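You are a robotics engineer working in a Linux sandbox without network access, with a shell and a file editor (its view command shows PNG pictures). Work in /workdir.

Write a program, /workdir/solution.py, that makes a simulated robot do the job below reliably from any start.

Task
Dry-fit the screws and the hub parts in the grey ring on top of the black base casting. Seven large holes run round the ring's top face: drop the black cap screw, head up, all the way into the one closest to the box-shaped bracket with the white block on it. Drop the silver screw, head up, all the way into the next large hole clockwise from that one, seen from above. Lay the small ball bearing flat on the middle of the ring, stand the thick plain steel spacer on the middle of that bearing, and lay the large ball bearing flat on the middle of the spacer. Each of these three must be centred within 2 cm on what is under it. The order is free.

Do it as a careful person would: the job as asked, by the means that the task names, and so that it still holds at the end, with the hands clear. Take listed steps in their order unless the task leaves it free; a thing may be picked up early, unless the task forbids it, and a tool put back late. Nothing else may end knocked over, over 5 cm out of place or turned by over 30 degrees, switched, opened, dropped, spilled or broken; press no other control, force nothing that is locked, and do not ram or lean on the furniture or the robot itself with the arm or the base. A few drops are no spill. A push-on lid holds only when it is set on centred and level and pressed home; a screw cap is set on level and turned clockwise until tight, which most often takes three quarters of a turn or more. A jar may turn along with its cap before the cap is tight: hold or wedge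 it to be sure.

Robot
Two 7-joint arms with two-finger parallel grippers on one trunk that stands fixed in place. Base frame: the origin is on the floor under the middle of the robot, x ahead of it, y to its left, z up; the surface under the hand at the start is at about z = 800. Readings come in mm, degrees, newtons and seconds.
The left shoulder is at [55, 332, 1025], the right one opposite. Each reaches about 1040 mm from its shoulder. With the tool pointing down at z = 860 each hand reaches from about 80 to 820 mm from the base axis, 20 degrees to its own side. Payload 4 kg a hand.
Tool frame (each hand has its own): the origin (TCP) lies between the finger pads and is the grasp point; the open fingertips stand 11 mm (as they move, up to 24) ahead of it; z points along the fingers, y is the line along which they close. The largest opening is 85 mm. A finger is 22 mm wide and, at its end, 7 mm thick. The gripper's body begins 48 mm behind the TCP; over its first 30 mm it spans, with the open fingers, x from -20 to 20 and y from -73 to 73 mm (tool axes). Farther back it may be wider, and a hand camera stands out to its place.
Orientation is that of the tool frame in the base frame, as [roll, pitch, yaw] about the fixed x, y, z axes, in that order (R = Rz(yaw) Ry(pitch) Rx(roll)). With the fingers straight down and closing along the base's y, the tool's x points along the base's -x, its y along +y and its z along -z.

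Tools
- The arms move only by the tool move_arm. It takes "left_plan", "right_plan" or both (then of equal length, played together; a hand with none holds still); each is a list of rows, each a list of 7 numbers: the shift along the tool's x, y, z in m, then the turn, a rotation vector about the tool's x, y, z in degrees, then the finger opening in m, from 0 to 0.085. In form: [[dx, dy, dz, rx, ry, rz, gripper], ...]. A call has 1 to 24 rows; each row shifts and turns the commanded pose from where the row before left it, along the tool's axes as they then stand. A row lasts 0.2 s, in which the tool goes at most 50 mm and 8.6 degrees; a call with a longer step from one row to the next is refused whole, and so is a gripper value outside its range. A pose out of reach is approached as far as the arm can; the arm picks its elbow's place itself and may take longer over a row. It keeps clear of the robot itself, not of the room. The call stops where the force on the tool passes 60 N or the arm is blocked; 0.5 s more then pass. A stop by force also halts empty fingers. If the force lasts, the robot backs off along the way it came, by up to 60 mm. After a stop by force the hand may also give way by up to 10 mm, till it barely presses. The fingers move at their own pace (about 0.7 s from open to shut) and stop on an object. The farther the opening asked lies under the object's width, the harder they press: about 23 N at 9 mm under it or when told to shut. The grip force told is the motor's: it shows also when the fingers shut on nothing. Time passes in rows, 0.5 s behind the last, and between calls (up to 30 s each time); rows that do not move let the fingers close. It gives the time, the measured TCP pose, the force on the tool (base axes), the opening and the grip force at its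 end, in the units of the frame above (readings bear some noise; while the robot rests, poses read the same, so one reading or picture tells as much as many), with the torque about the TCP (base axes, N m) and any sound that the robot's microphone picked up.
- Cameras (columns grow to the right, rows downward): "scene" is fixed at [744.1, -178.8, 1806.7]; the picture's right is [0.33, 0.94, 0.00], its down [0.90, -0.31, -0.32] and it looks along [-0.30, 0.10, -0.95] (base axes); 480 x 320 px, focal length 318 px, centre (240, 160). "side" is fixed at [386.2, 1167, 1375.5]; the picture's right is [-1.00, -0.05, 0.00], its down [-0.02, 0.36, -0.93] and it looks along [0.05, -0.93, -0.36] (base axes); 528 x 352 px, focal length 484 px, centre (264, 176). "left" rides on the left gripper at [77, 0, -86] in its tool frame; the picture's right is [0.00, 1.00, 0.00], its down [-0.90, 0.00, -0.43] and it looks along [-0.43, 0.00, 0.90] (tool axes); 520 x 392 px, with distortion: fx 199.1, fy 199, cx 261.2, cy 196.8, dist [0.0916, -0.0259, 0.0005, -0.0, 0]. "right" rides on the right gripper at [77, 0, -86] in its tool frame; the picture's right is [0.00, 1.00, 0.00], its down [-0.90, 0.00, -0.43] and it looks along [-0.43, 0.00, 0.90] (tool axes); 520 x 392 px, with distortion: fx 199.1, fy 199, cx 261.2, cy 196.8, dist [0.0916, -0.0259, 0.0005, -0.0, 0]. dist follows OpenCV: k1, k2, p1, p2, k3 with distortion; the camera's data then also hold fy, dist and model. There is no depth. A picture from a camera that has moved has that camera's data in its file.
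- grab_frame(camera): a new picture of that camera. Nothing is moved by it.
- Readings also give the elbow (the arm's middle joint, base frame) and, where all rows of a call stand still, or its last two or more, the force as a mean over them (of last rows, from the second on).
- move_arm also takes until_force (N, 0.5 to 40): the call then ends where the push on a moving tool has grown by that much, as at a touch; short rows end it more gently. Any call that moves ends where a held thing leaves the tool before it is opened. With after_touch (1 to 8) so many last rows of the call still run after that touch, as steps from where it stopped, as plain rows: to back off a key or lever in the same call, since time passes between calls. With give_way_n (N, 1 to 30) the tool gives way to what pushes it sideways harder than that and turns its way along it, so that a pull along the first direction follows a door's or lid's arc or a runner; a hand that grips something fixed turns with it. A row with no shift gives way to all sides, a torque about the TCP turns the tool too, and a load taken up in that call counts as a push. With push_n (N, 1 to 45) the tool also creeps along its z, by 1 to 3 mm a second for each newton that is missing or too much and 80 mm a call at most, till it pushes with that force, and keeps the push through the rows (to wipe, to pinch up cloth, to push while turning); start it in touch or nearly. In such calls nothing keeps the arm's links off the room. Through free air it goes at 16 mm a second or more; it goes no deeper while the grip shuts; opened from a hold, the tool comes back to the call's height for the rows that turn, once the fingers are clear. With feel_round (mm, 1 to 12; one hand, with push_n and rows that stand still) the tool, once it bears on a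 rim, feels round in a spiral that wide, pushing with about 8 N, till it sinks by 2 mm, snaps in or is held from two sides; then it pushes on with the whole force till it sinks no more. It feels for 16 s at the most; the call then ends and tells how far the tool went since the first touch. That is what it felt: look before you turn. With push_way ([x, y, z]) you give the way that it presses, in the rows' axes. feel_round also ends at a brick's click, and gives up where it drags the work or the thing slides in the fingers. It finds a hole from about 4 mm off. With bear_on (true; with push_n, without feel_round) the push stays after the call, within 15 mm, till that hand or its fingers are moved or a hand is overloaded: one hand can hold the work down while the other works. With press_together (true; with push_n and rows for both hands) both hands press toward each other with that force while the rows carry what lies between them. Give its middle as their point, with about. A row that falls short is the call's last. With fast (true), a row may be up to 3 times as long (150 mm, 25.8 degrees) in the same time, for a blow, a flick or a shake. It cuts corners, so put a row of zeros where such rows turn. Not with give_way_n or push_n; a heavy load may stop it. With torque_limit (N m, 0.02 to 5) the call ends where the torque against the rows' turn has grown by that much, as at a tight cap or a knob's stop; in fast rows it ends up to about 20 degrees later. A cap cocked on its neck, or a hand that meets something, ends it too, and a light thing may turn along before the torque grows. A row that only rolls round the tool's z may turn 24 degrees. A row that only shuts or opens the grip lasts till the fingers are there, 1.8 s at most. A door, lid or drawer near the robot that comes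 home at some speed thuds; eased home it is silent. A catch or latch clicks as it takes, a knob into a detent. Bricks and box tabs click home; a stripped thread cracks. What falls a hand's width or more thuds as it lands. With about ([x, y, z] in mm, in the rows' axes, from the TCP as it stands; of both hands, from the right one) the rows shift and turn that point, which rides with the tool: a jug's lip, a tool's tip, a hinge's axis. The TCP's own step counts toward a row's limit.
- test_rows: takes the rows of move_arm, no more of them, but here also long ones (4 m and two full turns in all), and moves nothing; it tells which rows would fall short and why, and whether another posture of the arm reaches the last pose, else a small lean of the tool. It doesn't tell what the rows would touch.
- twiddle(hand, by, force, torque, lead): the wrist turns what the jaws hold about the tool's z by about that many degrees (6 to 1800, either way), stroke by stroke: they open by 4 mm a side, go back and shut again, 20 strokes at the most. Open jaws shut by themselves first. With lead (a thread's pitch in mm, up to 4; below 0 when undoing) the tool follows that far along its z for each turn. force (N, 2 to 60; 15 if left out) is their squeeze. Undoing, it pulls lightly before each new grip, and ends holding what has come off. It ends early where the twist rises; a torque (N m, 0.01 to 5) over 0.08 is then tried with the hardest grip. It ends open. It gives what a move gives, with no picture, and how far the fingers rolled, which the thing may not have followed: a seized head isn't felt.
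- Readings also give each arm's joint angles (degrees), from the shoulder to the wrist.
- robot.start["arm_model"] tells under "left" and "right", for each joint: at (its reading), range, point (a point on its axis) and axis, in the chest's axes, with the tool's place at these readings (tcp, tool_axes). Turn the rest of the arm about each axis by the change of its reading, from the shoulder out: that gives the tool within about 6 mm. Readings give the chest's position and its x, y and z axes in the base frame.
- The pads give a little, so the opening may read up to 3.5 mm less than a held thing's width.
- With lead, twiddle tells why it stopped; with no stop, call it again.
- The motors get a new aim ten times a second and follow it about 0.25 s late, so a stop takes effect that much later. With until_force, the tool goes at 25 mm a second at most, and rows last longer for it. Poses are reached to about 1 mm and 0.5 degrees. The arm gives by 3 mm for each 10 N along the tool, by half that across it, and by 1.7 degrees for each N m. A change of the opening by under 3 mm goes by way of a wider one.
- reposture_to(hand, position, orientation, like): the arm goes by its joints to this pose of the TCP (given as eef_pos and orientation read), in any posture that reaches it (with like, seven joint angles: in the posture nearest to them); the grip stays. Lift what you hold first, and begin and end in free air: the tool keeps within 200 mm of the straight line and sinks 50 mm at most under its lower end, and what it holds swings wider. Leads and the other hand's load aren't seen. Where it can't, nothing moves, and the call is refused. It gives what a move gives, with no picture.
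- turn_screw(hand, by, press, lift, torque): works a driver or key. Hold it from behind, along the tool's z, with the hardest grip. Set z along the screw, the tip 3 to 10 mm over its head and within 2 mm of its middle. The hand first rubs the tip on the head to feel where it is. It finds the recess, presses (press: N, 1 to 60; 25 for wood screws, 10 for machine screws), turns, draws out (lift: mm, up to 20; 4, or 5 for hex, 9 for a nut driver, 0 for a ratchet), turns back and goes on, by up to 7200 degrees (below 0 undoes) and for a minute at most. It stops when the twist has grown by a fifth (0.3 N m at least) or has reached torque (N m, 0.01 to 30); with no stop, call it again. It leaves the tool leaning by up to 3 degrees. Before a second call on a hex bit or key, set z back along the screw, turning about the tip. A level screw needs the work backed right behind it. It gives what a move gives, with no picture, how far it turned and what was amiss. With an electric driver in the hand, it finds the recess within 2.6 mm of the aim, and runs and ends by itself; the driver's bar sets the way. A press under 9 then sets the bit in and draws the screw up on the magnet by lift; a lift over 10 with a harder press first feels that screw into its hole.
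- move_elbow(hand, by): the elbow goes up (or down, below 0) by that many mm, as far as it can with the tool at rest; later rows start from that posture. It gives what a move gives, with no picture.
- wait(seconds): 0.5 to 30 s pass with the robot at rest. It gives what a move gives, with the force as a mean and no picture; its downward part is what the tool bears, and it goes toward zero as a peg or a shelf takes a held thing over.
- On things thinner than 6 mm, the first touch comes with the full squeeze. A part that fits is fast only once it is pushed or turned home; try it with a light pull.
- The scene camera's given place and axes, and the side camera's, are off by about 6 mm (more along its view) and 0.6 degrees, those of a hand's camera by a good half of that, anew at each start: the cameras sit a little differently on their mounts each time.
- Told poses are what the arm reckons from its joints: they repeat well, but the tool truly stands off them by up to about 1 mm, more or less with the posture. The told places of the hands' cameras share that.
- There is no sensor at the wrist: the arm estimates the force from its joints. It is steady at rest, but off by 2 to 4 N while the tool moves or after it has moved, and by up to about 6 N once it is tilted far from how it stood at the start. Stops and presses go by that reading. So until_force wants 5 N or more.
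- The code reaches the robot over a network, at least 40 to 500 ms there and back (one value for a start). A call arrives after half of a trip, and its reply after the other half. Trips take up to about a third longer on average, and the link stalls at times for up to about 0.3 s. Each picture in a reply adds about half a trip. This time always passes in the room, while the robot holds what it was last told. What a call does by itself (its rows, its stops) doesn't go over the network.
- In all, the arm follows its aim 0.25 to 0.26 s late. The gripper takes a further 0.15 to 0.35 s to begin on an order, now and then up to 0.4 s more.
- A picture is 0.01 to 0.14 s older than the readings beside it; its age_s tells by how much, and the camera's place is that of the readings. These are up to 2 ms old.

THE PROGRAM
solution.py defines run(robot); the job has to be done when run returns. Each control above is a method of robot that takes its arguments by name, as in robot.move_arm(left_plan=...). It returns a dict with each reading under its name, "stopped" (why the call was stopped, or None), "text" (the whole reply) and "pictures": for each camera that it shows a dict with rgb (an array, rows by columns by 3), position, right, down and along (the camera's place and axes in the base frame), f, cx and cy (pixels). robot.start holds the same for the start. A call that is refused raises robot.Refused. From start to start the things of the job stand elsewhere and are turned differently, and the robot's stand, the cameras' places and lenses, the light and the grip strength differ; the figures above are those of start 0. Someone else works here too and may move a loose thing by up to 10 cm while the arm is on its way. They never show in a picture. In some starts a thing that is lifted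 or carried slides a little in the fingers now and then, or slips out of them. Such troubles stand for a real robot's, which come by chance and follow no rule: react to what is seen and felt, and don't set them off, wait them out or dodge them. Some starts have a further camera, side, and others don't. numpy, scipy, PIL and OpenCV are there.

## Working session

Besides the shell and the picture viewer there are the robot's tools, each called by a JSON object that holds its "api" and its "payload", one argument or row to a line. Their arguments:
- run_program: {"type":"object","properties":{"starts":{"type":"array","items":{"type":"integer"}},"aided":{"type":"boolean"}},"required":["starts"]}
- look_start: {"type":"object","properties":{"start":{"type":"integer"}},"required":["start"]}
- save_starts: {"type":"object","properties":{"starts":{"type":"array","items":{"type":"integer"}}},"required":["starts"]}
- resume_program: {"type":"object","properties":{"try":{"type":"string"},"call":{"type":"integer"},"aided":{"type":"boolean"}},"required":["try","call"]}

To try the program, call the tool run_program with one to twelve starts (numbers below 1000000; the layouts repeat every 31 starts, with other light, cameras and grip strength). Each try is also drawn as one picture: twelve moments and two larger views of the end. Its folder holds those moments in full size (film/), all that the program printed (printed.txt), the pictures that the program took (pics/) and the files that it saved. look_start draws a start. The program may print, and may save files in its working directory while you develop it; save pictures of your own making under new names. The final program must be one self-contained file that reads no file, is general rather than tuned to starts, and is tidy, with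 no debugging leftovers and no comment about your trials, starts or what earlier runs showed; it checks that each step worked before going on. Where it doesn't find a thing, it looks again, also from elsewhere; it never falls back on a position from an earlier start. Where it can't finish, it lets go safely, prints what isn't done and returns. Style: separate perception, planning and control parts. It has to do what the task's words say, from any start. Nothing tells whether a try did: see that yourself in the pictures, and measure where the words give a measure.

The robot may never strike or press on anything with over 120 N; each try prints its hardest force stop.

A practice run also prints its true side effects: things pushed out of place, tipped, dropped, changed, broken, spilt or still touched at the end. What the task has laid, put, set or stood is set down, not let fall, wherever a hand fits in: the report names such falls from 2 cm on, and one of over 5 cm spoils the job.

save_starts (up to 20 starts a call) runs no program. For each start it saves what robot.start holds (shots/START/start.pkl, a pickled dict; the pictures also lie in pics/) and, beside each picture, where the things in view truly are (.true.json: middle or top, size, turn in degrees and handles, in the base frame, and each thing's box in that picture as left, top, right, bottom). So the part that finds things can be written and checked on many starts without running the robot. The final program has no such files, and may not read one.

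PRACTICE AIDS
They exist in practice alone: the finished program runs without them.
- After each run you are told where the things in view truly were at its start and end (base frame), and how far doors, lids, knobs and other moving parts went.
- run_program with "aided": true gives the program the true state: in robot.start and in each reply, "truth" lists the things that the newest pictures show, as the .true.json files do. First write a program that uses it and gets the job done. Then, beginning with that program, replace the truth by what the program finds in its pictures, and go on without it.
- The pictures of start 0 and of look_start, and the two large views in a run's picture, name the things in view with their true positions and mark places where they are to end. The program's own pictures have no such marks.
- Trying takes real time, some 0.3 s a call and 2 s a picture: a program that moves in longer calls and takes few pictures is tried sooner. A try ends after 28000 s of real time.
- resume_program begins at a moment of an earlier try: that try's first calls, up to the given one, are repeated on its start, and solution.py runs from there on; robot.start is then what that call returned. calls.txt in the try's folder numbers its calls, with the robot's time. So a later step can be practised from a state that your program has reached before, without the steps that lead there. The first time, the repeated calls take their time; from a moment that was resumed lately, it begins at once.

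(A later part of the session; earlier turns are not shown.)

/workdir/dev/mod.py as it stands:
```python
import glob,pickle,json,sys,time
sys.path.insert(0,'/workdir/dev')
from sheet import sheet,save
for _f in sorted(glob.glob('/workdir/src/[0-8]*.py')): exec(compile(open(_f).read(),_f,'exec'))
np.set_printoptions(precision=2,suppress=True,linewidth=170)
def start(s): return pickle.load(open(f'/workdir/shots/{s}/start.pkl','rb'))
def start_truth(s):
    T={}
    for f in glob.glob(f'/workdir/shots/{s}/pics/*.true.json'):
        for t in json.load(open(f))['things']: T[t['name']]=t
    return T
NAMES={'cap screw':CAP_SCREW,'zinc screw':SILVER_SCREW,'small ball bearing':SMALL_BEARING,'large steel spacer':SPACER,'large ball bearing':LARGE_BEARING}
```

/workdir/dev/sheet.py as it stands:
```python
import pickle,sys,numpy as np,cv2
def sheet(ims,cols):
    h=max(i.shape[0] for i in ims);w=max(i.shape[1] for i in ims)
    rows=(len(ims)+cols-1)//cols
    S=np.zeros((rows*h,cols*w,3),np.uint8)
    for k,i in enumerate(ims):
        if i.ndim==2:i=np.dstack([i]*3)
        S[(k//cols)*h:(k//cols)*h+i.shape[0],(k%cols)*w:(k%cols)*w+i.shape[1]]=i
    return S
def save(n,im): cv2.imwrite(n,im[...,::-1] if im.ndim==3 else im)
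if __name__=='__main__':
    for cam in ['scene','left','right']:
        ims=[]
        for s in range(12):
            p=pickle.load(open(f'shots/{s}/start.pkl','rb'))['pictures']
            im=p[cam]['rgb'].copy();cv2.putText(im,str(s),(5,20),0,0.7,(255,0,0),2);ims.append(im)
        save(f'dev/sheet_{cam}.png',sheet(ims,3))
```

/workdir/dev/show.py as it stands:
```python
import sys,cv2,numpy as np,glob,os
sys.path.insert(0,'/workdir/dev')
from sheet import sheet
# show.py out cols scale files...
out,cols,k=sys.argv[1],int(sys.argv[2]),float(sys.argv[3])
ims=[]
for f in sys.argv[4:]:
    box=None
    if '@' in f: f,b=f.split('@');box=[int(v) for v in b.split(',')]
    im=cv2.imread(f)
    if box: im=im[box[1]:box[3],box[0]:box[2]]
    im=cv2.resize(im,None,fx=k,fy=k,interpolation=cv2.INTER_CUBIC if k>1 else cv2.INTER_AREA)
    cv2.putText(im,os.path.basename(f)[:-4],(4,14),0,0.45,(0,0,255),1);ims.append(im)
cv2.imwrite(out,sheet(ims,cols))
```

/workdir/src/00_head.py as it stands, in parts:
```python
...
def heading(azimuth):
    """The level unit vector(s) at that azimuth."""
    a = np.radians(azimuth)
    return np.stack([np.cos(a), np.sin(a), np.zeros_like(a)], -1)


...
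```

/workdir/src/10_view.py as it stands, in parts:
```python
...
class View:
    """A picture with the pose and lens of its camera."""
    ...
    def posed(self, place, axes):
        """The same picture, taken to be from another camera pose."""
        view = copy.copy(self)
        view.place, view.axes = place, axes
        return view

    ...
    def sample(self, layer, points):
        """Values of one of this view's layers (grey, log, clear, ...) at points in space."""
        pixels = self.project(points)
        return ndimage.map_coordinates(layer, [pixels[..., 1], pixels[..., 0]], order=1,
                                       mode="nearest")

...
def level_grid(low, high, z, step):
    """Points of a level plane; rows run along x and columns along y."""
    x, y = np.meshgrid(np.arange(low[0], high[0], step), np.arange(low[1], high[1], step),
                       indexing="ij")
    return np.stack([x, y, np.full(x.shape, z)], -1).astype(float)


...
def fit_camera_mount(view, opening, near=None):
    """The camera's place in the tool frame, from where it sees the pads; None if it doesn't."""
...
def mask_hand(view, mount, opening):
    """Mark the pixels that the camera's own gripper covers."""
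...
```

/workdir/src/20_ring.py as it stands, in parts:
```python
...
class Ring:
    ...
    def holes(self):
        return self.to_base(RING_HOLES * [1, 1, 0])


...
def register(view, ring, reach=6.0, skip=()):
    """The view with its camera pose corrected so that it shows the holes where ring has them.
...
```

{"api": "run_program", "payload": {
  "starts": [0,2,7,9],
  "aided": true
}}

```text
start 0: the program ran to its end; ended at 33 s after 25 calls; force stops 0; side effects: none; picture: runs/007_start0/film.png
truly, at the start (base frame, mm): cap screw middle [548.0, 101.0, 806.0], turned -90.0 degrees; front ring hole top [650.0, -150.0, 1108.0], turned -90.0 degrees; zinc screw middle [582.0, 200.0, 805.0], turned -90.0 degrees; front left ring hole top [685.0, -89.0, 1108.0], turned -90.0 degrees; small ball bearing middle [403.0, -136.0, 807.0], turned -53.0 degrees; gear ring face top [720.0, -150.0, 1134.0], turned -90.0 degrees; large steel spacer middle [460.0, 141.0, 817.0], turned 125.0 degrees; large ball bearing middle [339.0, 301.0, 809.0], turned -106.0 degrees; route card middle [590.0, 370.0, 801.0], turned -86.0 degrees; oil bottle cap middle [770.0, 240.0, 1003.0], turned -90.0 degrees; base casting middle [717.0, -150.0, 967.0], turned -90.0 degrees
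truly, at the end (base frame, mm): cap screw middle [548.0, 101.0, 806.0], turned -90.0 degrees; front ring hole top [650.0, -150.0, 1108.0], turned -90.0 degrees; zinc screw middle [582.0, 200.0, 805.0], turned -90.0 degrees; front left ring hole top [685.0, -89.0, 1108.0], turned -90.0 degrees; small ball bearing middle [403.0, -136.0, 807.0], turned -53.0 degrees; gear ring face top [720.0, -150.0, 1134.0], turned -90.0 degrees; large steel spacer middle [460.0, 141.0, 817.0], turned 125.0 degrees; large ball bearing middle [339.0, 301.0, 809.0], turned -106.0 degrees; base casting middle [717.0, -150.0, 967.0], turned -90.0 degrees
w': -106.0, 'tilt': 0, 'foot_top_z': [800.0, 818.0]}], 'pictures': {}}
right go [ 450. -150. 1230.] -> [ 450.6 -149.6 1229.9] err 0.7 0.2 None [1.9, 1.5, 0.3] 85.1 [-34.7, -35.9, -49.6, 119.9, -5.3, 17.0, -22.9] [] 21.1
right go [ 450.6 -149.6 1229.9] -> [ 450.5 -149.7 1229.9] err 0.1 0.1 None [1.4, 1.1, 0.6] 85.1 [-34.7, -36.0, -49.6, 120.0, -5.2, 16.9, -22.9] [] 21.9
right go [ 450.8 -149.7 1229.9] -> [ 450.5 -149.7 1229.9] err 0.3 0.0 None [1.4, 1.3, 0.6] 85.1 [-34.7, -36.0, -49.6, 120.0, -5.2, 16.9, -22.9] [] 22.7
right go [ 450.8 -149.7 1229.9] -> [ 450.5 -149.7 1229.9] err 0.3 0.0 None [1.5, 1.1, 0.8] 85.1 [-34.7, -36.0, -49.6, 120.0, -5.2, 16.9, -22.9] [] 23.4
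right go [ 450.2 -149.7 1229.9] -> [ 450.5 -149.7 1229.9] err 0.3 0.0 None [1.7, 1.3, 0.9] 85.1 [-34.7, -36.0, -49.6, 120.0, -5.2, 16.9, -22.9] [] 24.2
right go [ 450.5 -149.4 1229.9] -> [ 450.5 -149.7 1229.9] err 0.3 0.0 None [1.4, 1.3, 0.5] 85.1 [-34.7, -36.0, -49.6, 120.0, -5.2, 16.9, -22.9] [] 25.0
right go [ 450.5 -149.4 1229.9] -> [ 450.9 -148.8 1229.7] err 0.7 0.0 None [1.7, 1.5, 0.9] 85.1 [-34.9, -36.0, -49.9, 119.9, -5.3, 17.0, -23.0] [] 25.8
right go [ 450.9 -149.1 1229.7] -> [ 450.8 -148.8 1229.8] err 0.3 0.0 None [1.8, 1.4, 1.0] 85.1 [-34.9, -36.0, -49.9, 119.9, -5.3, 16.9, -23.0] [] 26.5
right go [ 450.8 -148.8 1230.1] -> [ 450.8 -148.8 1229.8] err 0.3 0.0 None [1.9, 1.5, 0.7] 85.1 [-34.9, -36.0, -49.9, 119.9, -5.3, 16.9, -23.0] [] 27.4
right go [ 450.8 -148.8 1229.5] -> [ 450.8 -148.8 1229.7] err 0.2 0.0 None [2.0, 1.5, 0.8] 85.1 [-34.9, -36.0, -49.9, 119.9, -5.3, 16.9, -23.0] [] 28.2
right go [ 451.8 -148.8 1229.7] -> [ 451.6 -149.2 1230. ] err 0.5 0.1 None [1.8, 1.6, 0.4] 85.1 [-35.0, -35.9, -49.9, 119.9, -5.2, 16.8, -22.9] [] 29.0
right go [ 450.6 -149.2 1230. ] -> [ 450.8 -148.7 1229.8] err 0.6 0.1 None [1.8, 0.7, 0.8] 85.1 [-34.9, -36.0, -49.9, 119.9, -5.3, 16.9, -23.0] [] 29.7
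right go [ 450.8 -147.7 1229.8] -> [ 450.8 -148.7 1229.8] err 1.0 0.0 None [1.9, 0.8, 0.7] 85.1 [-34.9, -36.0, -49.9, 119.9, -5.3, 16.9, -23.0] [] 30.5
right go [ 450.8 -149.7 1229.8] -> [ 450.8 -148.7 1229.8] err 1.0 0.0 None [1.8, 0.8, 1.0] 85.1 [-34.9, -36.0, -49.9, 119.9, -5.3, 16.9, -23.0] [] 31.3
right go [ 450.8 -148.7 1219.8] -> [ 450.6 -149.5 1220.6] err 1.1 0.0 None [1.6, 1.1, 2.6] 85.1 [-35.5, -36.2, -50.8, 121.4, -5.5, 15.3, -23.3] [] 32.0
right go [ 450.6 -149.5 1230.6] -> [ 450.7 -149.5 1229.7] err 0.9 0.1 None [0.0, 0.1, 1.2] 85.1 [-34.7, -35.9, -49.7, 120.0, -5.2, 16.9, -22.9] [] 32.8

start 2: the program ran to its end; ended at 42 s after 25 calls; force stops 0; side effects: none; picture: runs/007_start2/film.png
truly, at the start (base frame, mm): cap screw middle [498.0, 51.0, 806.0], turned -90.0 degrees; front ring hole top [600.0, -200.0, 1108.0], turned -90.0 degrees; zinc screw middle [532.0, 150.0, 805.0], turned -90.0 degrees; front left ring hole top [635.0, -139.0, 1108.0], turned -90.0 degrees; small ball bearing middle [335.0, -14.0, 807.0], turned 126.0 degrees; gear ring face top [670.0, -200.0, 1134.0], turned -90.0 degrees; large steel spacer middle [239.0, -8.0, 817.0], turned 180.0 degrees; large ball bearing middle [268.0, 140.0, 809.0], turned -21.0 degrees; route card middle [540.0, 320.0, 801.0], turned -86.0 degrees; base casting middle [667.0, -200.0, 967.0], turned -90.0 degrees; oil bottle cap middle [720.0, 190.0, 1003.0], turned -90.0 degrees; pin tray middle [493.0, 550.0, 812.0], turned -90.0 degrees; pre-inked stamp middle [700.0, 350.0, 834.0], turned -90.0 degrees; oil bottle middle [720.0, 190.0, 904.0], turned -90.0 degrees
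truly, at the end (base frame, mm): cap screw middle [498.0, 51.0, 806.0], turned -90.0 degrees; front ring hole top [600.0, -200.0, 1108.0], turned -90.0 degrees; zinc screw middle [532.0, 150.0, 805.0], turned -90.0 degrees; front left ring hole top [635.0, -139.0, 1108.0], turned -90.0 degrees; small ball bearing middle [335.0, -14.0, 807.0], turned 126.0 degrees; gear ring face top [670.0, -200.0, 1134.0], turned -90.0 degrees; large steel spacer middle [239.0, -8.0, 817.0], turned 180.0 degrees; large ball bearing middle [268.0, 140.0, 809.0], turned -21.0 degrees; base casting middle [667.0, -200.0, 967.0], turned -90.0 degrees
 'foot_top_z': [800.0, 1134.0]}], 'pictures': {}}
right go [ 450. -150. 1230.] -> [ 450.9 -150.4 1230.2] err 1.0 0.2 None [0.0, 1.2, -1.0] 85.2 [-35.3, -36.3, -49.8, 119.8, -6.1, 17.4, -22.1] [] 26.3
right go [ 450.9 -150.4 1230.2] -> [ 450.9 -150.3 1230.1] err 0.1 0.3 None [0.1, 0.7, -0.4] 85.2 [-34.9, -36.1, -49.5, 119.9, -6.1, 17.2, -21.9] [] 27.4
right go [ 451.2 -150.3 1230.1] -> [ 450.9 -150.3 1230.2] err 0.3 0.0 None [0.0, 0.5, -0.4] 85.2 [-34.9, -36.1, -49.6, 119.9, -6.1, 17.2, -21.9] [] 28.4
right go [ 451.2 -150.3 1230.2] -> [ 450.9 -150.3 1230.2] err 0.3 0.0 None [-0.3, 0.8, -0.1] 85.2 [-34.9, -36.1, -49.6, 119.9, -6.1, 17.2, -21.9] [] 29.4
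right go [ 450.6 -150.3 1230.2] -> [ 450.9 -150.3 1230.2] err 0.3 0.0 None [-0.1, 0.8, -0.6] 85.2 [-34.9, -36.1, -49.6, 119.9, -6.1, 17.2, -21.9] [] 30.4
right go [ 450.9 -150.  1230.2] -> [ 450.9 -150.3 1230.2] err 0.3 0.0 None [0.0, 1.0, -0.5] 85.2 [-34.9, -36.1, -49.6, 119.9, -6.1, 17.2, -21.9] [] 31.4
right go [ 450.9 -150.  1230.2] -> [ 450.3 -149.3 1230.1] err 0.9 0.0 None [0.4, 0.1, -2.2] 85.2 [-35.0, -36.2, -49.7, 119.8, -6.1, 17.3, -22.0] [] 32.4
right go [ 450.3 -149.6 1230.1] -> [ 450.6 -150.5 1229.8] err 1.0 0.0 None [0.9, 1.2, -1.3] 85.2 [-34.9, -36.1, -49.5, 119.9, -6.1, 17.2, -21.9] [] 33.5
right go [ 450.6 -150.5 1230.1] -> [ 450.5 -150.4 1229.9] err 0.2 0.0 None [1.6, 1.0, -1.3] 85.2 [-35.0, -36.1, -49.6, 119.9, -6.1, 17.2, -21.9] [] 34.5
right go [ 450.5 -150.4 1229.6] -> [ 450.6 -150.4 1229.8] err 0.2 0.0 None [1.1, 1.0, -1.2] 85.2 [-35.0, -36.1, -49.6, 119.9, -6.1, 17.2, -21.9] [] 35.5
right go [ 451.6 -150.4 1229.8] -> [ 451.5 -149.8 1229.9] err 0.6 0.0 None [0.4, -0.1, -2.3] 85.2 [-35.2, -36.0, -49.8, 119.8, -6.1, 17.1, -22.0] [] 36.5
right go [ 450.5 -149.8 1229.9] -> [ 450.6 -150.4 1229.9] err 0.6 0.0 None [1.9, 1.1, -1.4] 85.2 [-34.9, -36.1, -49.5, 119.9, -6.1, 17.2, -21.9] [] 37.5
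right go [ 450.6 -149.4 1229.9] -> [ 451.2 -149.  1230.1] err 0.7 0.0 None [2.2, -0.7, -0.8] 85.2 [-35.2, -36.1, -49.9, 119.7, -6.1, 17.2, -22.0] [] 38.5
right go [ 451.2 -150.  1230.1] -> [ 450.5 -150.3 1229.8] err 0.8 0.0 None [1.6, -0.5, -2.8] 85.2 [-34.9, -36.1, -49.5, 119.9, -6.1, 17.2, -21.9] [] 39.6
right go [ 450.5 -150.3 1219.8] -> [ 450.8 -149.6 1220.1] err 0.8 0.0 None [0.7, 0.0, -1.1] 85.2 [-35.8, -36.3, -50.8, 121.4, -6.4, 15.4, -22.4] [] 40.6
right go [ 450.8 -149.6 1230.1] -> [ 450.8 -149.8 1229.6] err 0.5 0.1 None [1.0, 0.4, -2.4] 85.2 [-35.0, -36.1, -49.7, 119.9, -6.1, 17.2, -21.9] [] 41.6

start 7: the program ran to its end; ended at 32 s after 25 calls; force stops 0; side effects: none; picture: runs/007_start7/film.png
truly, at the start (base frame, mm): cap screw middle [498.0, 101.0, 806.0], turned -90.0 degrees; front ring hole top [600.0, -150.0, 1108.0], turned -90.0 degrees; zinc screw middle [532.0, 200.0, 805.0], turned -90.0 degrees; front left ring hole top [635.0, -89.0, 1108.0], turned -90.0 degrees; small ball bearing middle [406.0, -134.0, 807.0], turned -154.0 degrees; gear ring face top [670.0, -150.0, 1134.0], turned -90.0 degrees; large steel spacer middle [395.0, 78.0, 817.0], turned -85.0 degrees; large ball bearing middle [422.0, 216.0, 809.0], turned 129.0 degrees; route card middle [540.0, 370.0, 801.0], turned -86.0 degrees; oil bottle cap middle [720.0, 240.0, 1003.0], turned -90.0 degrees; base casting middle [667.0, -150.0, 967.0], turned -90.0 degrees; pin tray middle [493.0, 600.0, 812.0], turned -90.0 degrees; oil bottle middle [720.0, 240.0, 904.0], turned -90.0 degrees; pre-inked stamp middle [700.0, 400.0, 834.0], turned -90.0 degrees
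truly, at the end (base frame, mm): cap screw middle [498.0, 101.0, 806.0], turned -90.0 degrees; front ring hole top [600.0, -150.0, 1108.0], turned -90.0 degrees; zinc screw middle [532.0, 200.0, 805.0], turned -90.0 degrees; front left ring hole top [635.0, -89.0, 1108.0], turned -90.0 degrees; small ball bearing middle [406.0, -134.0, 807.0], turned -154.0 degrees; gear ring face top [670.0, -150.0, 1134.0], turned -90.0 degrees; large steel spacer middle [395.0, 78.0, 817.0], turned -85.0 degrees; large ball bearing middle [422.0, 216.0, 809.0], turned 129.0 degrees; base casting middle [667.0, -150.0, 967.0], turned -90.0 degrees
 [800.0, 1134.0]}], 'pictures': {}}
right go [ 450. -150. 1230.] -> [ 450.  -150.4 1229.5] err 0.6 0.3 None [-1.3, -1.8, -1.1] 85.0 [-35.2, -36.4, -49.8, 120.0, -5.9, 17.1, -22.7] [] 20.8
right go [ 450.  -150.4 1229.5] -> [ 450.  -150.5 1229.7] err 0.2 0.3 None [-1.0, -3.9, -0.6] 85.0 [-34.8, -36.2, -49.5, 120.1, -5.8, 16.9, -22.5] [] 21.6
right go [ 450.3 -150.5 1229.7] -> [ 450.3 -149.5 1229.5] err 1.0 0.1 None [-1.0, -0.8, -1.2] 85.0 [-35.0, -36.2, -49.8, 120.0, -5.9, 17.0, -22.6] [] 22.4
right go [ 450.6 -149.5 1229.5] -> [ 450.2 -149.5 1229.6] err 0.4 0.0 None [-0.2, -0.8, -0.5] 85.0 [-35.0, -36.2, -49.7, 120.0, -5.9, 16.9, -22.6] [] 23.1
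right go [ 449.9 -149.5 1229.6] -> [ 450.3 -149.6 1229.6] err 0.4 0.1 None [-0.5, -0.7, -0.4] 85.0 [-35.0, -36.2, -49.7, 120.0, -5.9, 16.9, -22.6] [] 23.9
right go [ 450.3 -149.3 1229.6] -> [ 450.3 -149.5 1229.6] err 0.2 0.0 None [-0.9, -0.2, -0.2] 85.0 [-35.0, -36.2, -49.7, 120.0, -5.9, 16.9, -22.6] [] 24.6
right go [ 450.3 -149.2 1229.6] -> [ 450.2 -149.5 1229.6] err 0.3 0.0 None [-1.5, -0.1, 0.1] 85.0 [-35.0, -36.2, -49.7, 120.0, -5.9, 16.9, -22.6] [] 25.4
right go [ 450.2 -149.8 1229.6] -> [ 450.2 -149.5 1229.6] err 0.3 0.0 None [-1.2, -0.2, -0.1] 85.0 [-35.0, -36.2, -49.7, 120.0, -5.9, 16.9, -22.6] [] 26.2
right go [ 450.2 -149.5 1229.9] -> [ 450.2 -149.6 1229.6] err 0.3 0.0 None [-0.5, 0.2, 0.2] 85.0 [-35.0, -36.2, -49.7, 120.0, -5.9, 16.9, -22.6] [] 26.9
right go [ 450.2 -149.6 1229.3] -> [ 450.2 -149.5 1229.6] err 0.3 0.0 None [-0.3, 0.4, 0.1] 85.0 [-35.0, -36.2, -49.7, 120.0, -5.9, 16.9, -22.6] [] 27.7
right go [ 451.2 -149.5 1229.6] -> [ 451.5 -149.8 1229.7] err 0.4 0.1 None [-0.1, -0.4, -0.6] 85.0 [-35.1, -36.1, -49.8, 120.0, -5.8, 16.8, -22.6] [] 28.5
right go [ 450.5 -149.8 1229.7] -> [ 450.4 -149.5 1229.4] err 0.4 0.1 None [1.7, 0.7, 0.0] 85.0 [-35.0, -36.2, -49.7, 120.0, -5.9, 16.9, -22.6] [] 29.2
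right go [ 450.4 -148.5 1229.4] -> [ 450.6 -148.5 1229.6] err 0.3 0.1 None [2.2, -0.3, -1.1] 85.0 [-35.2, -36.2, -50.0, 119.9, -5.9, 17.0, -22.7] [] 30.0
right go [ 450.6 -149.5 1229.6] -> [ 450.4 -149.8 1229.5] err 0.4 0.1 None [0.7, -2.0, -0.3] 85.0 [-35.0, -36.2, -49.7, 120.0, -5.9, 16.9, -22.6] [] 30.7
right go [ 450.4 -149.8 1219.5] -> [ 450.3 -149.4 1219.9] err 0.6 0.1 None [1.9, -1.1, 0.5] 85.0 [-35.7, -36.5, -50.9, 121.5, -6.2, 15.3, -23.0] [] 31.6
right go [ 450.3 -149.4 1229.9] -> [ 450.3 -149.4 1229.7] err 0.2 0.1 None [0.9, -2.6, -1.8] 85.0 [-35.0, -36.2, -49.7, 120.0, -5.9, 17.0, -22.6] [] 32.3

start 9: the program ran to its end; ended at 34 s after 25 calls; force stops 0; side effects: none; picture: runs/007_start9/film.png
truly, at the start (base frame, mm): cap screw middle [548.0, 101.0, 806.0], turned -90.0 degrees; front ring hole top [650.0, -150.0, 1108.0], turned -90.0 degrees; zinc screw middle [582.0, 200.0, 805.0], turned -90.0 degrees; front left ring hole top [685.0, -89.0, 1108.0], turned -90.0 degrees; small ball bearing middle [302.0, -62.0, 807.0], turned 28.0 degrees; gear ring face top [720.0, -150.0, 1134.0], turned -90.0 degrees; large steel spacer middle [346.0, 76.0, 817.0], turned -117.0 degrees; large ball bearing middle [301.0, 418.0, 809.0], turned 56.0 degrees; route card middle [590.0, 370.0, 801.0], turned -86.0 degrees; oil bottle cap middle [770.0, 240.0, 1003.0], turned -90.0 degrees; base casting middle [717.0, -150.0, 967.0], turned -90.0 degrees
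truly, at the end (base frame, mm): cap screw middle [548.0, 101.0, 806.0], turned -90.0 degrees; front ring hole top [650.0, -150.0, 1108.0], turned -90.0 degrees; zinc screw middle [582.0, 200.0, 805.0], turned -90.0 degrees; front left ring hole top [685.0, -89.0, 1108.0], turned -90.0 degrees; small ball bearing middle [302.0, -62.0, 807.0], turned 28.0 degrees; gear ring face top [720.0, -150.0, 1134.0], turned -90.0 degrees; large steel spacer middle [346.0, 76.0, 817.0], turned -117.0 degrees; large ball bearing middle [301.0, 418.0, 809.0], turned 56.0 degrees; base casting middle [717.0, -150.0, 967.0], turned -90.0 degrees
: 56.0, 'tilt': 0, 'foot_top_z': [800.0, 818.0]}], 'pictures': {}}
right go [ 450. -150. 1230.] -> [ 450.2 -150.4 1230.2] err 0.5 0.5 None [1.3, 0.4, 1.5] 85.3 [-35.2, -36.2, -50.0, 119.5, -4.7, 17.8, -23.6] [] 21.3
right go [ 450.2 -150.4 1230.2] -> [ 450.3 -150.1 1230.1] err 0.3 0.2 None [1.9, -0.4, 1.5] 85.3 [-34.9, -36.0, -49.8, 119.6, -4.7, 17.6, -23.5] [] 22.1
right go [ 450.6 -150.1 1230.1] -> [ 450.3 -150.1 1230.2] err 0.3 0.1 None [2.1, -0.3, 1.6] 85.3 [-34.9, -36.0, -49.8, 119.6, -4.7, 17.6, -23.5] [] 22.9
right go [ 450.6 -150.1 1230.2] -> [ 451.2 -150.4 1230.1] err 0.7 0.1 None [2.1, 0.0, 2.0] 85.3 [-35.1, -35.9, -49.9, 119.6, -4.7, 17.5, -23.5] [] 23.7
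right go [ 450.9 -150.4 1230.1] -> [ 450.1 -150.1 1230.2] err 0.9 0.1 None [2.3, 0.1, 2.1] 85.3 [-34.9, -36.0, -49.8, 119.6, -4.7, 17.6, -23.5] [] 24.5
right go [ 450.1 -149.8 1230.2] -> [ 450.1 -150.  1230.3] err 0.2 0.1 None [2.3, 0.3, 2.2] 85.3 [-34.9, -36.0, -49.8, 119.6, -4.7, 17.6, -23.5] [] 25.5
right go [ 450.1 -149.7 1230.3] -> [ 450.5 -149.1 1230.1] err 0.7 0.1 None [2.1, -0.6, 2.6] 85.3 [-35.1, -36.1, -50.0, 119.5, -4.8, 17.7, -23.6] [] 26.3
right go [ 450.5 -149.4 1230.1] -> [ 450.2 -150.  1230.3] err 0.7 0.0 None [1.5, 0.5, 2.9] 85.3 [-34.9, -36.0, -49.8, 119.6, -4.7, 17.6, -23.5] [] 27.1
right go [ 450.2 -150.  1230.6] -> [ 450.3 -150.  1230.3] err 0.3 0.1 None [1.6, 0.8, 3.2] 85.3 [-34.9, -36.0, -49.8, 119.6, -4.7, 17.7, -23.5] [] 27.9
right go [ 450.3 -150.  1230. ] -> [ 450.3 -150.  1230.3] err 0.3 0.0 None [1.5, 1.1, 3.1] 85.3 [-34.9, -36.0, -49.8, 119.6, -4.7, 17.7, -23.5] [] 28.7
right go [ 451.3 -150.  1230.3] -> [ 451.2 -150.1 1230.4] err 0.2 0.0 None [1.1, 0.6, 2.7] 85.3 [-35.1, -35.9, -49.9, 119.5, -4.7, 17.5, -23.5] [] 29.5
right go [ 450.2 -150.1 1230.4] -> [ 450.2 -149.9 1230.3] err 0.2 0.1 None [0.5, 0.7, 2.9] 85.3 [-34.9, -36.0, -49.8, 119.6, -4.7, 17.6, -23.5] [] 30.3
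right go [ 450.2 -148.9 1230.3] -> [ 450.6 -148.8 1230.3] err 0.4 0.1 None [-0.2, 1.3, 1.5] 85.3 [-35.1, -36.1, -50.0, 119.5, -4.8, 17.7, -23.6] [] 31.1
right go [ 450.6 -149.8 1230.3] -> [ 450.2 -150.  1230.2] err 0.5 0.0 None [0.0, 0.4, 1.5] 85.3 [-34.9, -36.0, -49.8, 119.6, -4.7, 17.7, -23.5] [] 31.9
right go [ 450.2 -150.  1220.2] -> [ 450.3 -149.9 1220.1] err 0.2 0.1 None [0.8, 0.2, 1.0] 85.3 [-35.6, -36.3, -50.9, 121.2, -5.0, 15.9, -23.9] [] 32.7
right go [ 450.3 -149.9 1230.1] -> [ 450.  -150.  1230.1] err 0.3 0.1 None [1.2, 1.7, 1.5] 85.3 [-34.9, -36.0, -49.8, 119.6, -4.7, 17.7, -23.5] [] 33.5
```

```bash
cd /workdir; for s in 0 2 7 9; do head -4 runs/007_start$s/printed.txt | cut -c1-200; done; sed -n 5,9p runs/007_start0/printed.txt | sed "s/'truth'.*//"
```

```text
right go [ 340. -335. 1270.] -> [ 339.7 -335.1 1270.1] err 0.3 0.0 None [0.6, -0.4, 0.1] 85.1 [95.2, -14.9, 69.5, 66.9, 15.8, 117.5, 161.0] [] 1.6
left go [ 340.  335. 1270.] -> [ 339.8  335.3 1270.6] err 0.7 0.0 None [-0.1, 0.6, -1.3] 85.1 [-72.5, 15.2, -99.4, 63.8, 16.9, 117.5, 160.7] [] 3.3
left repost [ 349.5  520.1 1329.9] [-27.8, -27.7, 12.7, 96.7, -14.1, 58.9, 23.6] None 10.9
right repost [ 399.4 -280.3 1260.1] [11.5, -31.5, 6.9, 111.6, -7.8, 45.6, 13.9] None 19.1
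right go [ 340. -335. 1270.] -> [ 339.8 -334.1 1270.2] err 0.9 0.1 None [0.6, 0.3, -1.6] 85.2 [-106.7, -11.9, -79.3, 64.0, -13.2, 117.5, -158.6] [] 1.5
left go [ 340.  335. 1270.] -> [ 340.5  334.6 1270.4] err 0.8 0.1 None [0.8, -0.7, -0.4] 85.2 [-107.1, -11.8, -79.8, 63.9, -13.1, 117.4, -158.6] [] 3.2
left repost [ 350.2  520.3 1329.9] [-27.2, -27.6, 12.9, 96.7, -13.6, 58.9, 23.2] None 13.3
right repost [ 399.5 -279.8 1260.3] [10.7, -31.4, 6.6, 111.4, -8.4, 45.8, 14.4] None 22.9
right go [ 340. -335. 1270.] -> [ 340.2 -335.4 1270. ] err 0.4 0.2 None [1.9, 0.5, -0.6] 85.0 [90.7, -12.7, 69.7, 67.1, 13.3, 116.5, 164.6] [] 1.4
left go [ 340.  335. 1270.] -> [ 340.2  335.4 1270.6] err 0.7 0.1 None [-0.2, -0.1, -1.7] 85.0 [-72.2, 15.2, -99.1, 63.7, 16.9, 117.6, 160.8] [] 3.0
left repost [ 350.4  520.  1329.8] [-27.3, -27.6, 12.9, 96.7, -13.9, 58.9, 23.2] None 10.7
right repost [ 400.  -280.1 1260.2] [11.3, -31.4, 6.9, 111.6, -8.2, 45.6, 14.4] None 19.0
right go [ 340. -335. 1270.] -> [ 339.8 -335.1 1270.2] err 0.3 0.1 None [-0.5, -0.2, -0.1] 85.3 [95.1, -14.7, 70.0, 66.8, 15.3, 117.5, 161.1] [] 1.7
left go [ 340.  335. 1270.] -> [ 339.8  335.1 1270.5] err 0.5 0.1 None [-0.2, -0.3, -1.8] 85.3 [95.2, -15.0, 69.3, 66.9, 15.8, 117.5, 161.0] [] 3.3
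left repost [ 349.6  520.2 1330.3] [-26.9, -27.8, 13.0, 96.6, -13.4, 58.9, 23.1] None 11.0
right repost [ 400. -280. 1260.] [11.9, -31.4, 7.1, 111.5, -7.6, 45.6, 13.8] None 19.2
{'stopped': None, 'text': 'every row is in reach', 'every row is in reach': '', 
{'stopped': None, 'text': 'right hand would fall short: row 2 (row 2: joint 4 at its end (1 is at the shoulder); short by 111.0 mm and 4.0 degrees; no clear posture reaches the last pose from here)', 'right hand would fall short': 'row 2 (row 2: joint 4 at its end (1 is at the shoulder); short by 111.0 mm and 4.0 degrees; no clear posture reaches the last pose from here)', 
{'stopped': None, 'text': 'every row is in reach', 'every row is in reach': '', 
{'stopped': None, 'text': 'right hand would fall short: row 1 (row 1: joint 6 at its end (1 is at the shoulder); short by 11.0 mm and 1.0 degrees; another posture of the arm reaches the last pose)', 'right hand would fall short': 'row 1 (row 1: joint 6 at its end (1 is at the shoulder); short by 11.0 mm and 1.0 degrees; another posture of the arm reaches the last pose)', 
{'stopped': None, 'text': 'right hand would fall short: row 1 (row 1: joint 4 at its end (1 is at the shoulder); short by 90.0 mm and 0.0 degrees; no clear posture reaches the last pose from here; it does with the tool turned by [17.0, 4.0, 25.0] degrees about the base axes)', 'right hand would fall short': 'row 1 (row 1: joint 4 at its end (1 is at the shoulder); short by 90.0 mm and 0.0 degrees; no clear posture reaches the last pose from here; it does with the tool turned by [17.0, 4.0, 25.0] degrees about the base axes)', 
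```

```bash
cd /workdir; ls runs/006_start3/pics/*.png | head -12; P=runs/004_start3/pics; python dev/show.py dev/z.png 3 1.1 $(ls runs/006_start3/pics/0*_right.png | sed -n 2,3p) $(ls runs/006_start3/pics/0*_left.png | sed -n 2p) $P/006_right.png $P/009_right.png $P/014_right.png
```

```text
runs/006_start3/pics/000_left.png
runs/006_start3/pics/000_right.png
runs/006_start3/pics/000_scene.png
runs/006_start3/pics/000_side.png
runs/006_start3/pics/003_right.png
runs/006_start3/pics/006_left.png
runs/006_start3/pics/008_right.png
runs/006_start3/pics/011_right.png
runs/006_start3/pics/013_right.png
runs/006_start3/pics/017_right.png
runs/006_start3/pics/020_right.png
runs/006_start3/pics/024_right.png
```

View /workdir/dev/z.png

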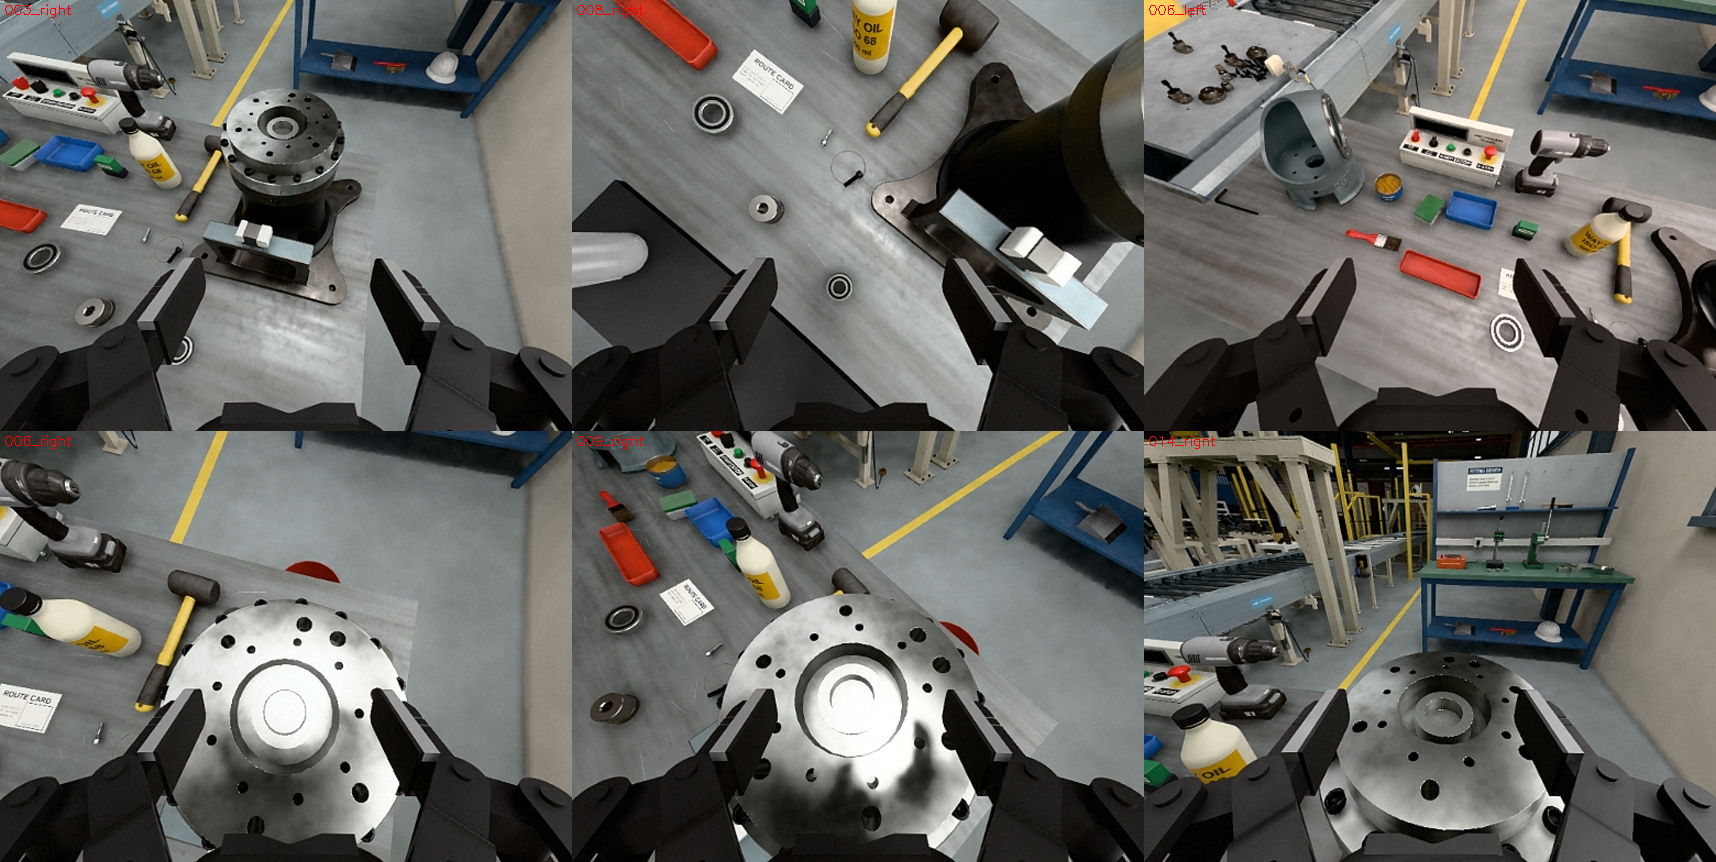

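```bash
cd /workdir; cat > /tmp/a.py <<'E'
import sys; sys.path.insert(0,'dev')
from mod import *
log=pickle.load(open('runs/006_start3/log.pkl','rb'))
def vw(e,mount=None):
    h,p,R,L,T=e;v=View(p);r=R if h=='right' else L
    P=np.array(r[h+'_eef_pos']);A=Rotation.from_euler('xyz',r[h+'_orientation'],degrees=True).as_matrix()
    m=fit_camera_mount(v,r[h+'_width']) if mount is None else mount
    mask_hand(v,m,r[h+'_width'])
    return v.posed(P+A@m,A@CAMERA_AXES),m
v0,m=vw(log[0]);v2,_=vw(log[2],m)
ims=[]
for v in (v0,v2):
    g=level_grid((670-200,-200-200),(670+200,0),1035,0.5)
    im=np.dstack([v.sample(v.rgb[...,k],g) for k in range(3)]).astype(np.uint8).copy()
    for t in range(0,800,40): cv2.line(im,(t,0),(t,8),(255,0,0));cv2.line(im,(0,t),(8,t),(255,0,0))
    ims.append(im)
save('dev/z.png',sheet(ims,2))
E
python /tmp/a.py
```

```text
(no output)
```

View /workdir/dev/z.png

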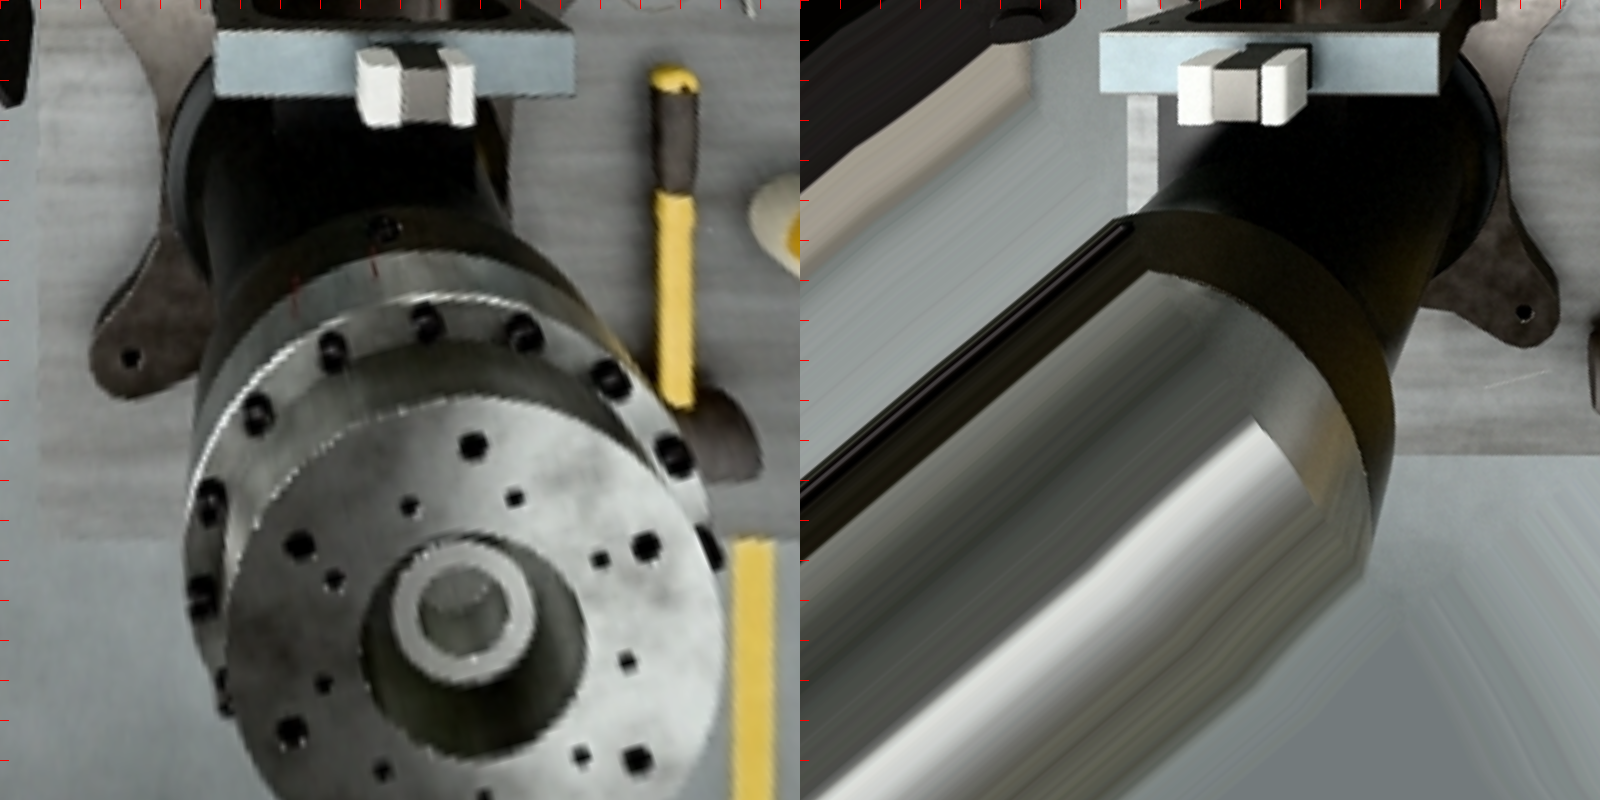

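```bash
cd /workdir; cat > /tmp/a.py <<'E'
import sys; sys.path.insert(0,'dev')
from mod import *
log=pickle.load(open('runs/004_start3/log.pkl','rb'))
def vw(e,mount=None):
    h,p,R,L,T=e;v=View(p);r=R if h=='right' else L
    P=np.array(r[h+'_eef_pos']);A=Rotation.from_euler('xyz',r[h+'_orientation'],degrees=True).as_matrix()
    m=fit_camera_mount(v,r[h+'_width']) if mount is None else mount
    mask_hand(v,m,r[h+'_width'])
    return v.posed(P+A@m,A@CAMERA_AXES),m
ring=Ring(np.array([670.,-200,1134]),0)
ims=[]
for b,f,k in ((11,13,1),(25,27,0),(11,17,1),(25,31,0)):
    print(log[b][0],log[f][0])
    vb,m=vw(log[b]);vb=register(vb,ring);vf=View(log[f][1]).posed(vb.place,vb.axes)
    u,z=np.meshgrid(np.arange(-40,40,0.25),np.arange(60,-30,-0.25))
    g=ring.holes[k]+u[...,None]*heading(0.)+z[...,None]*UP
    for v in (vb,vf): ims.append(np.dstack([v.sample(v.rgb[...,c],g) for c in range(3)]).astype(np.uint8))
    d=vf.log-vb.log;d-=np.median(d)
    ims.append(np.clip(vf.sample(np.abs(d),g)*500,0,255).astype(np.uint8))
save('dev/z.png',sheet(ims,6))
E
python /tmp/a.py
```

```text
left left
left left
left right
left right
```

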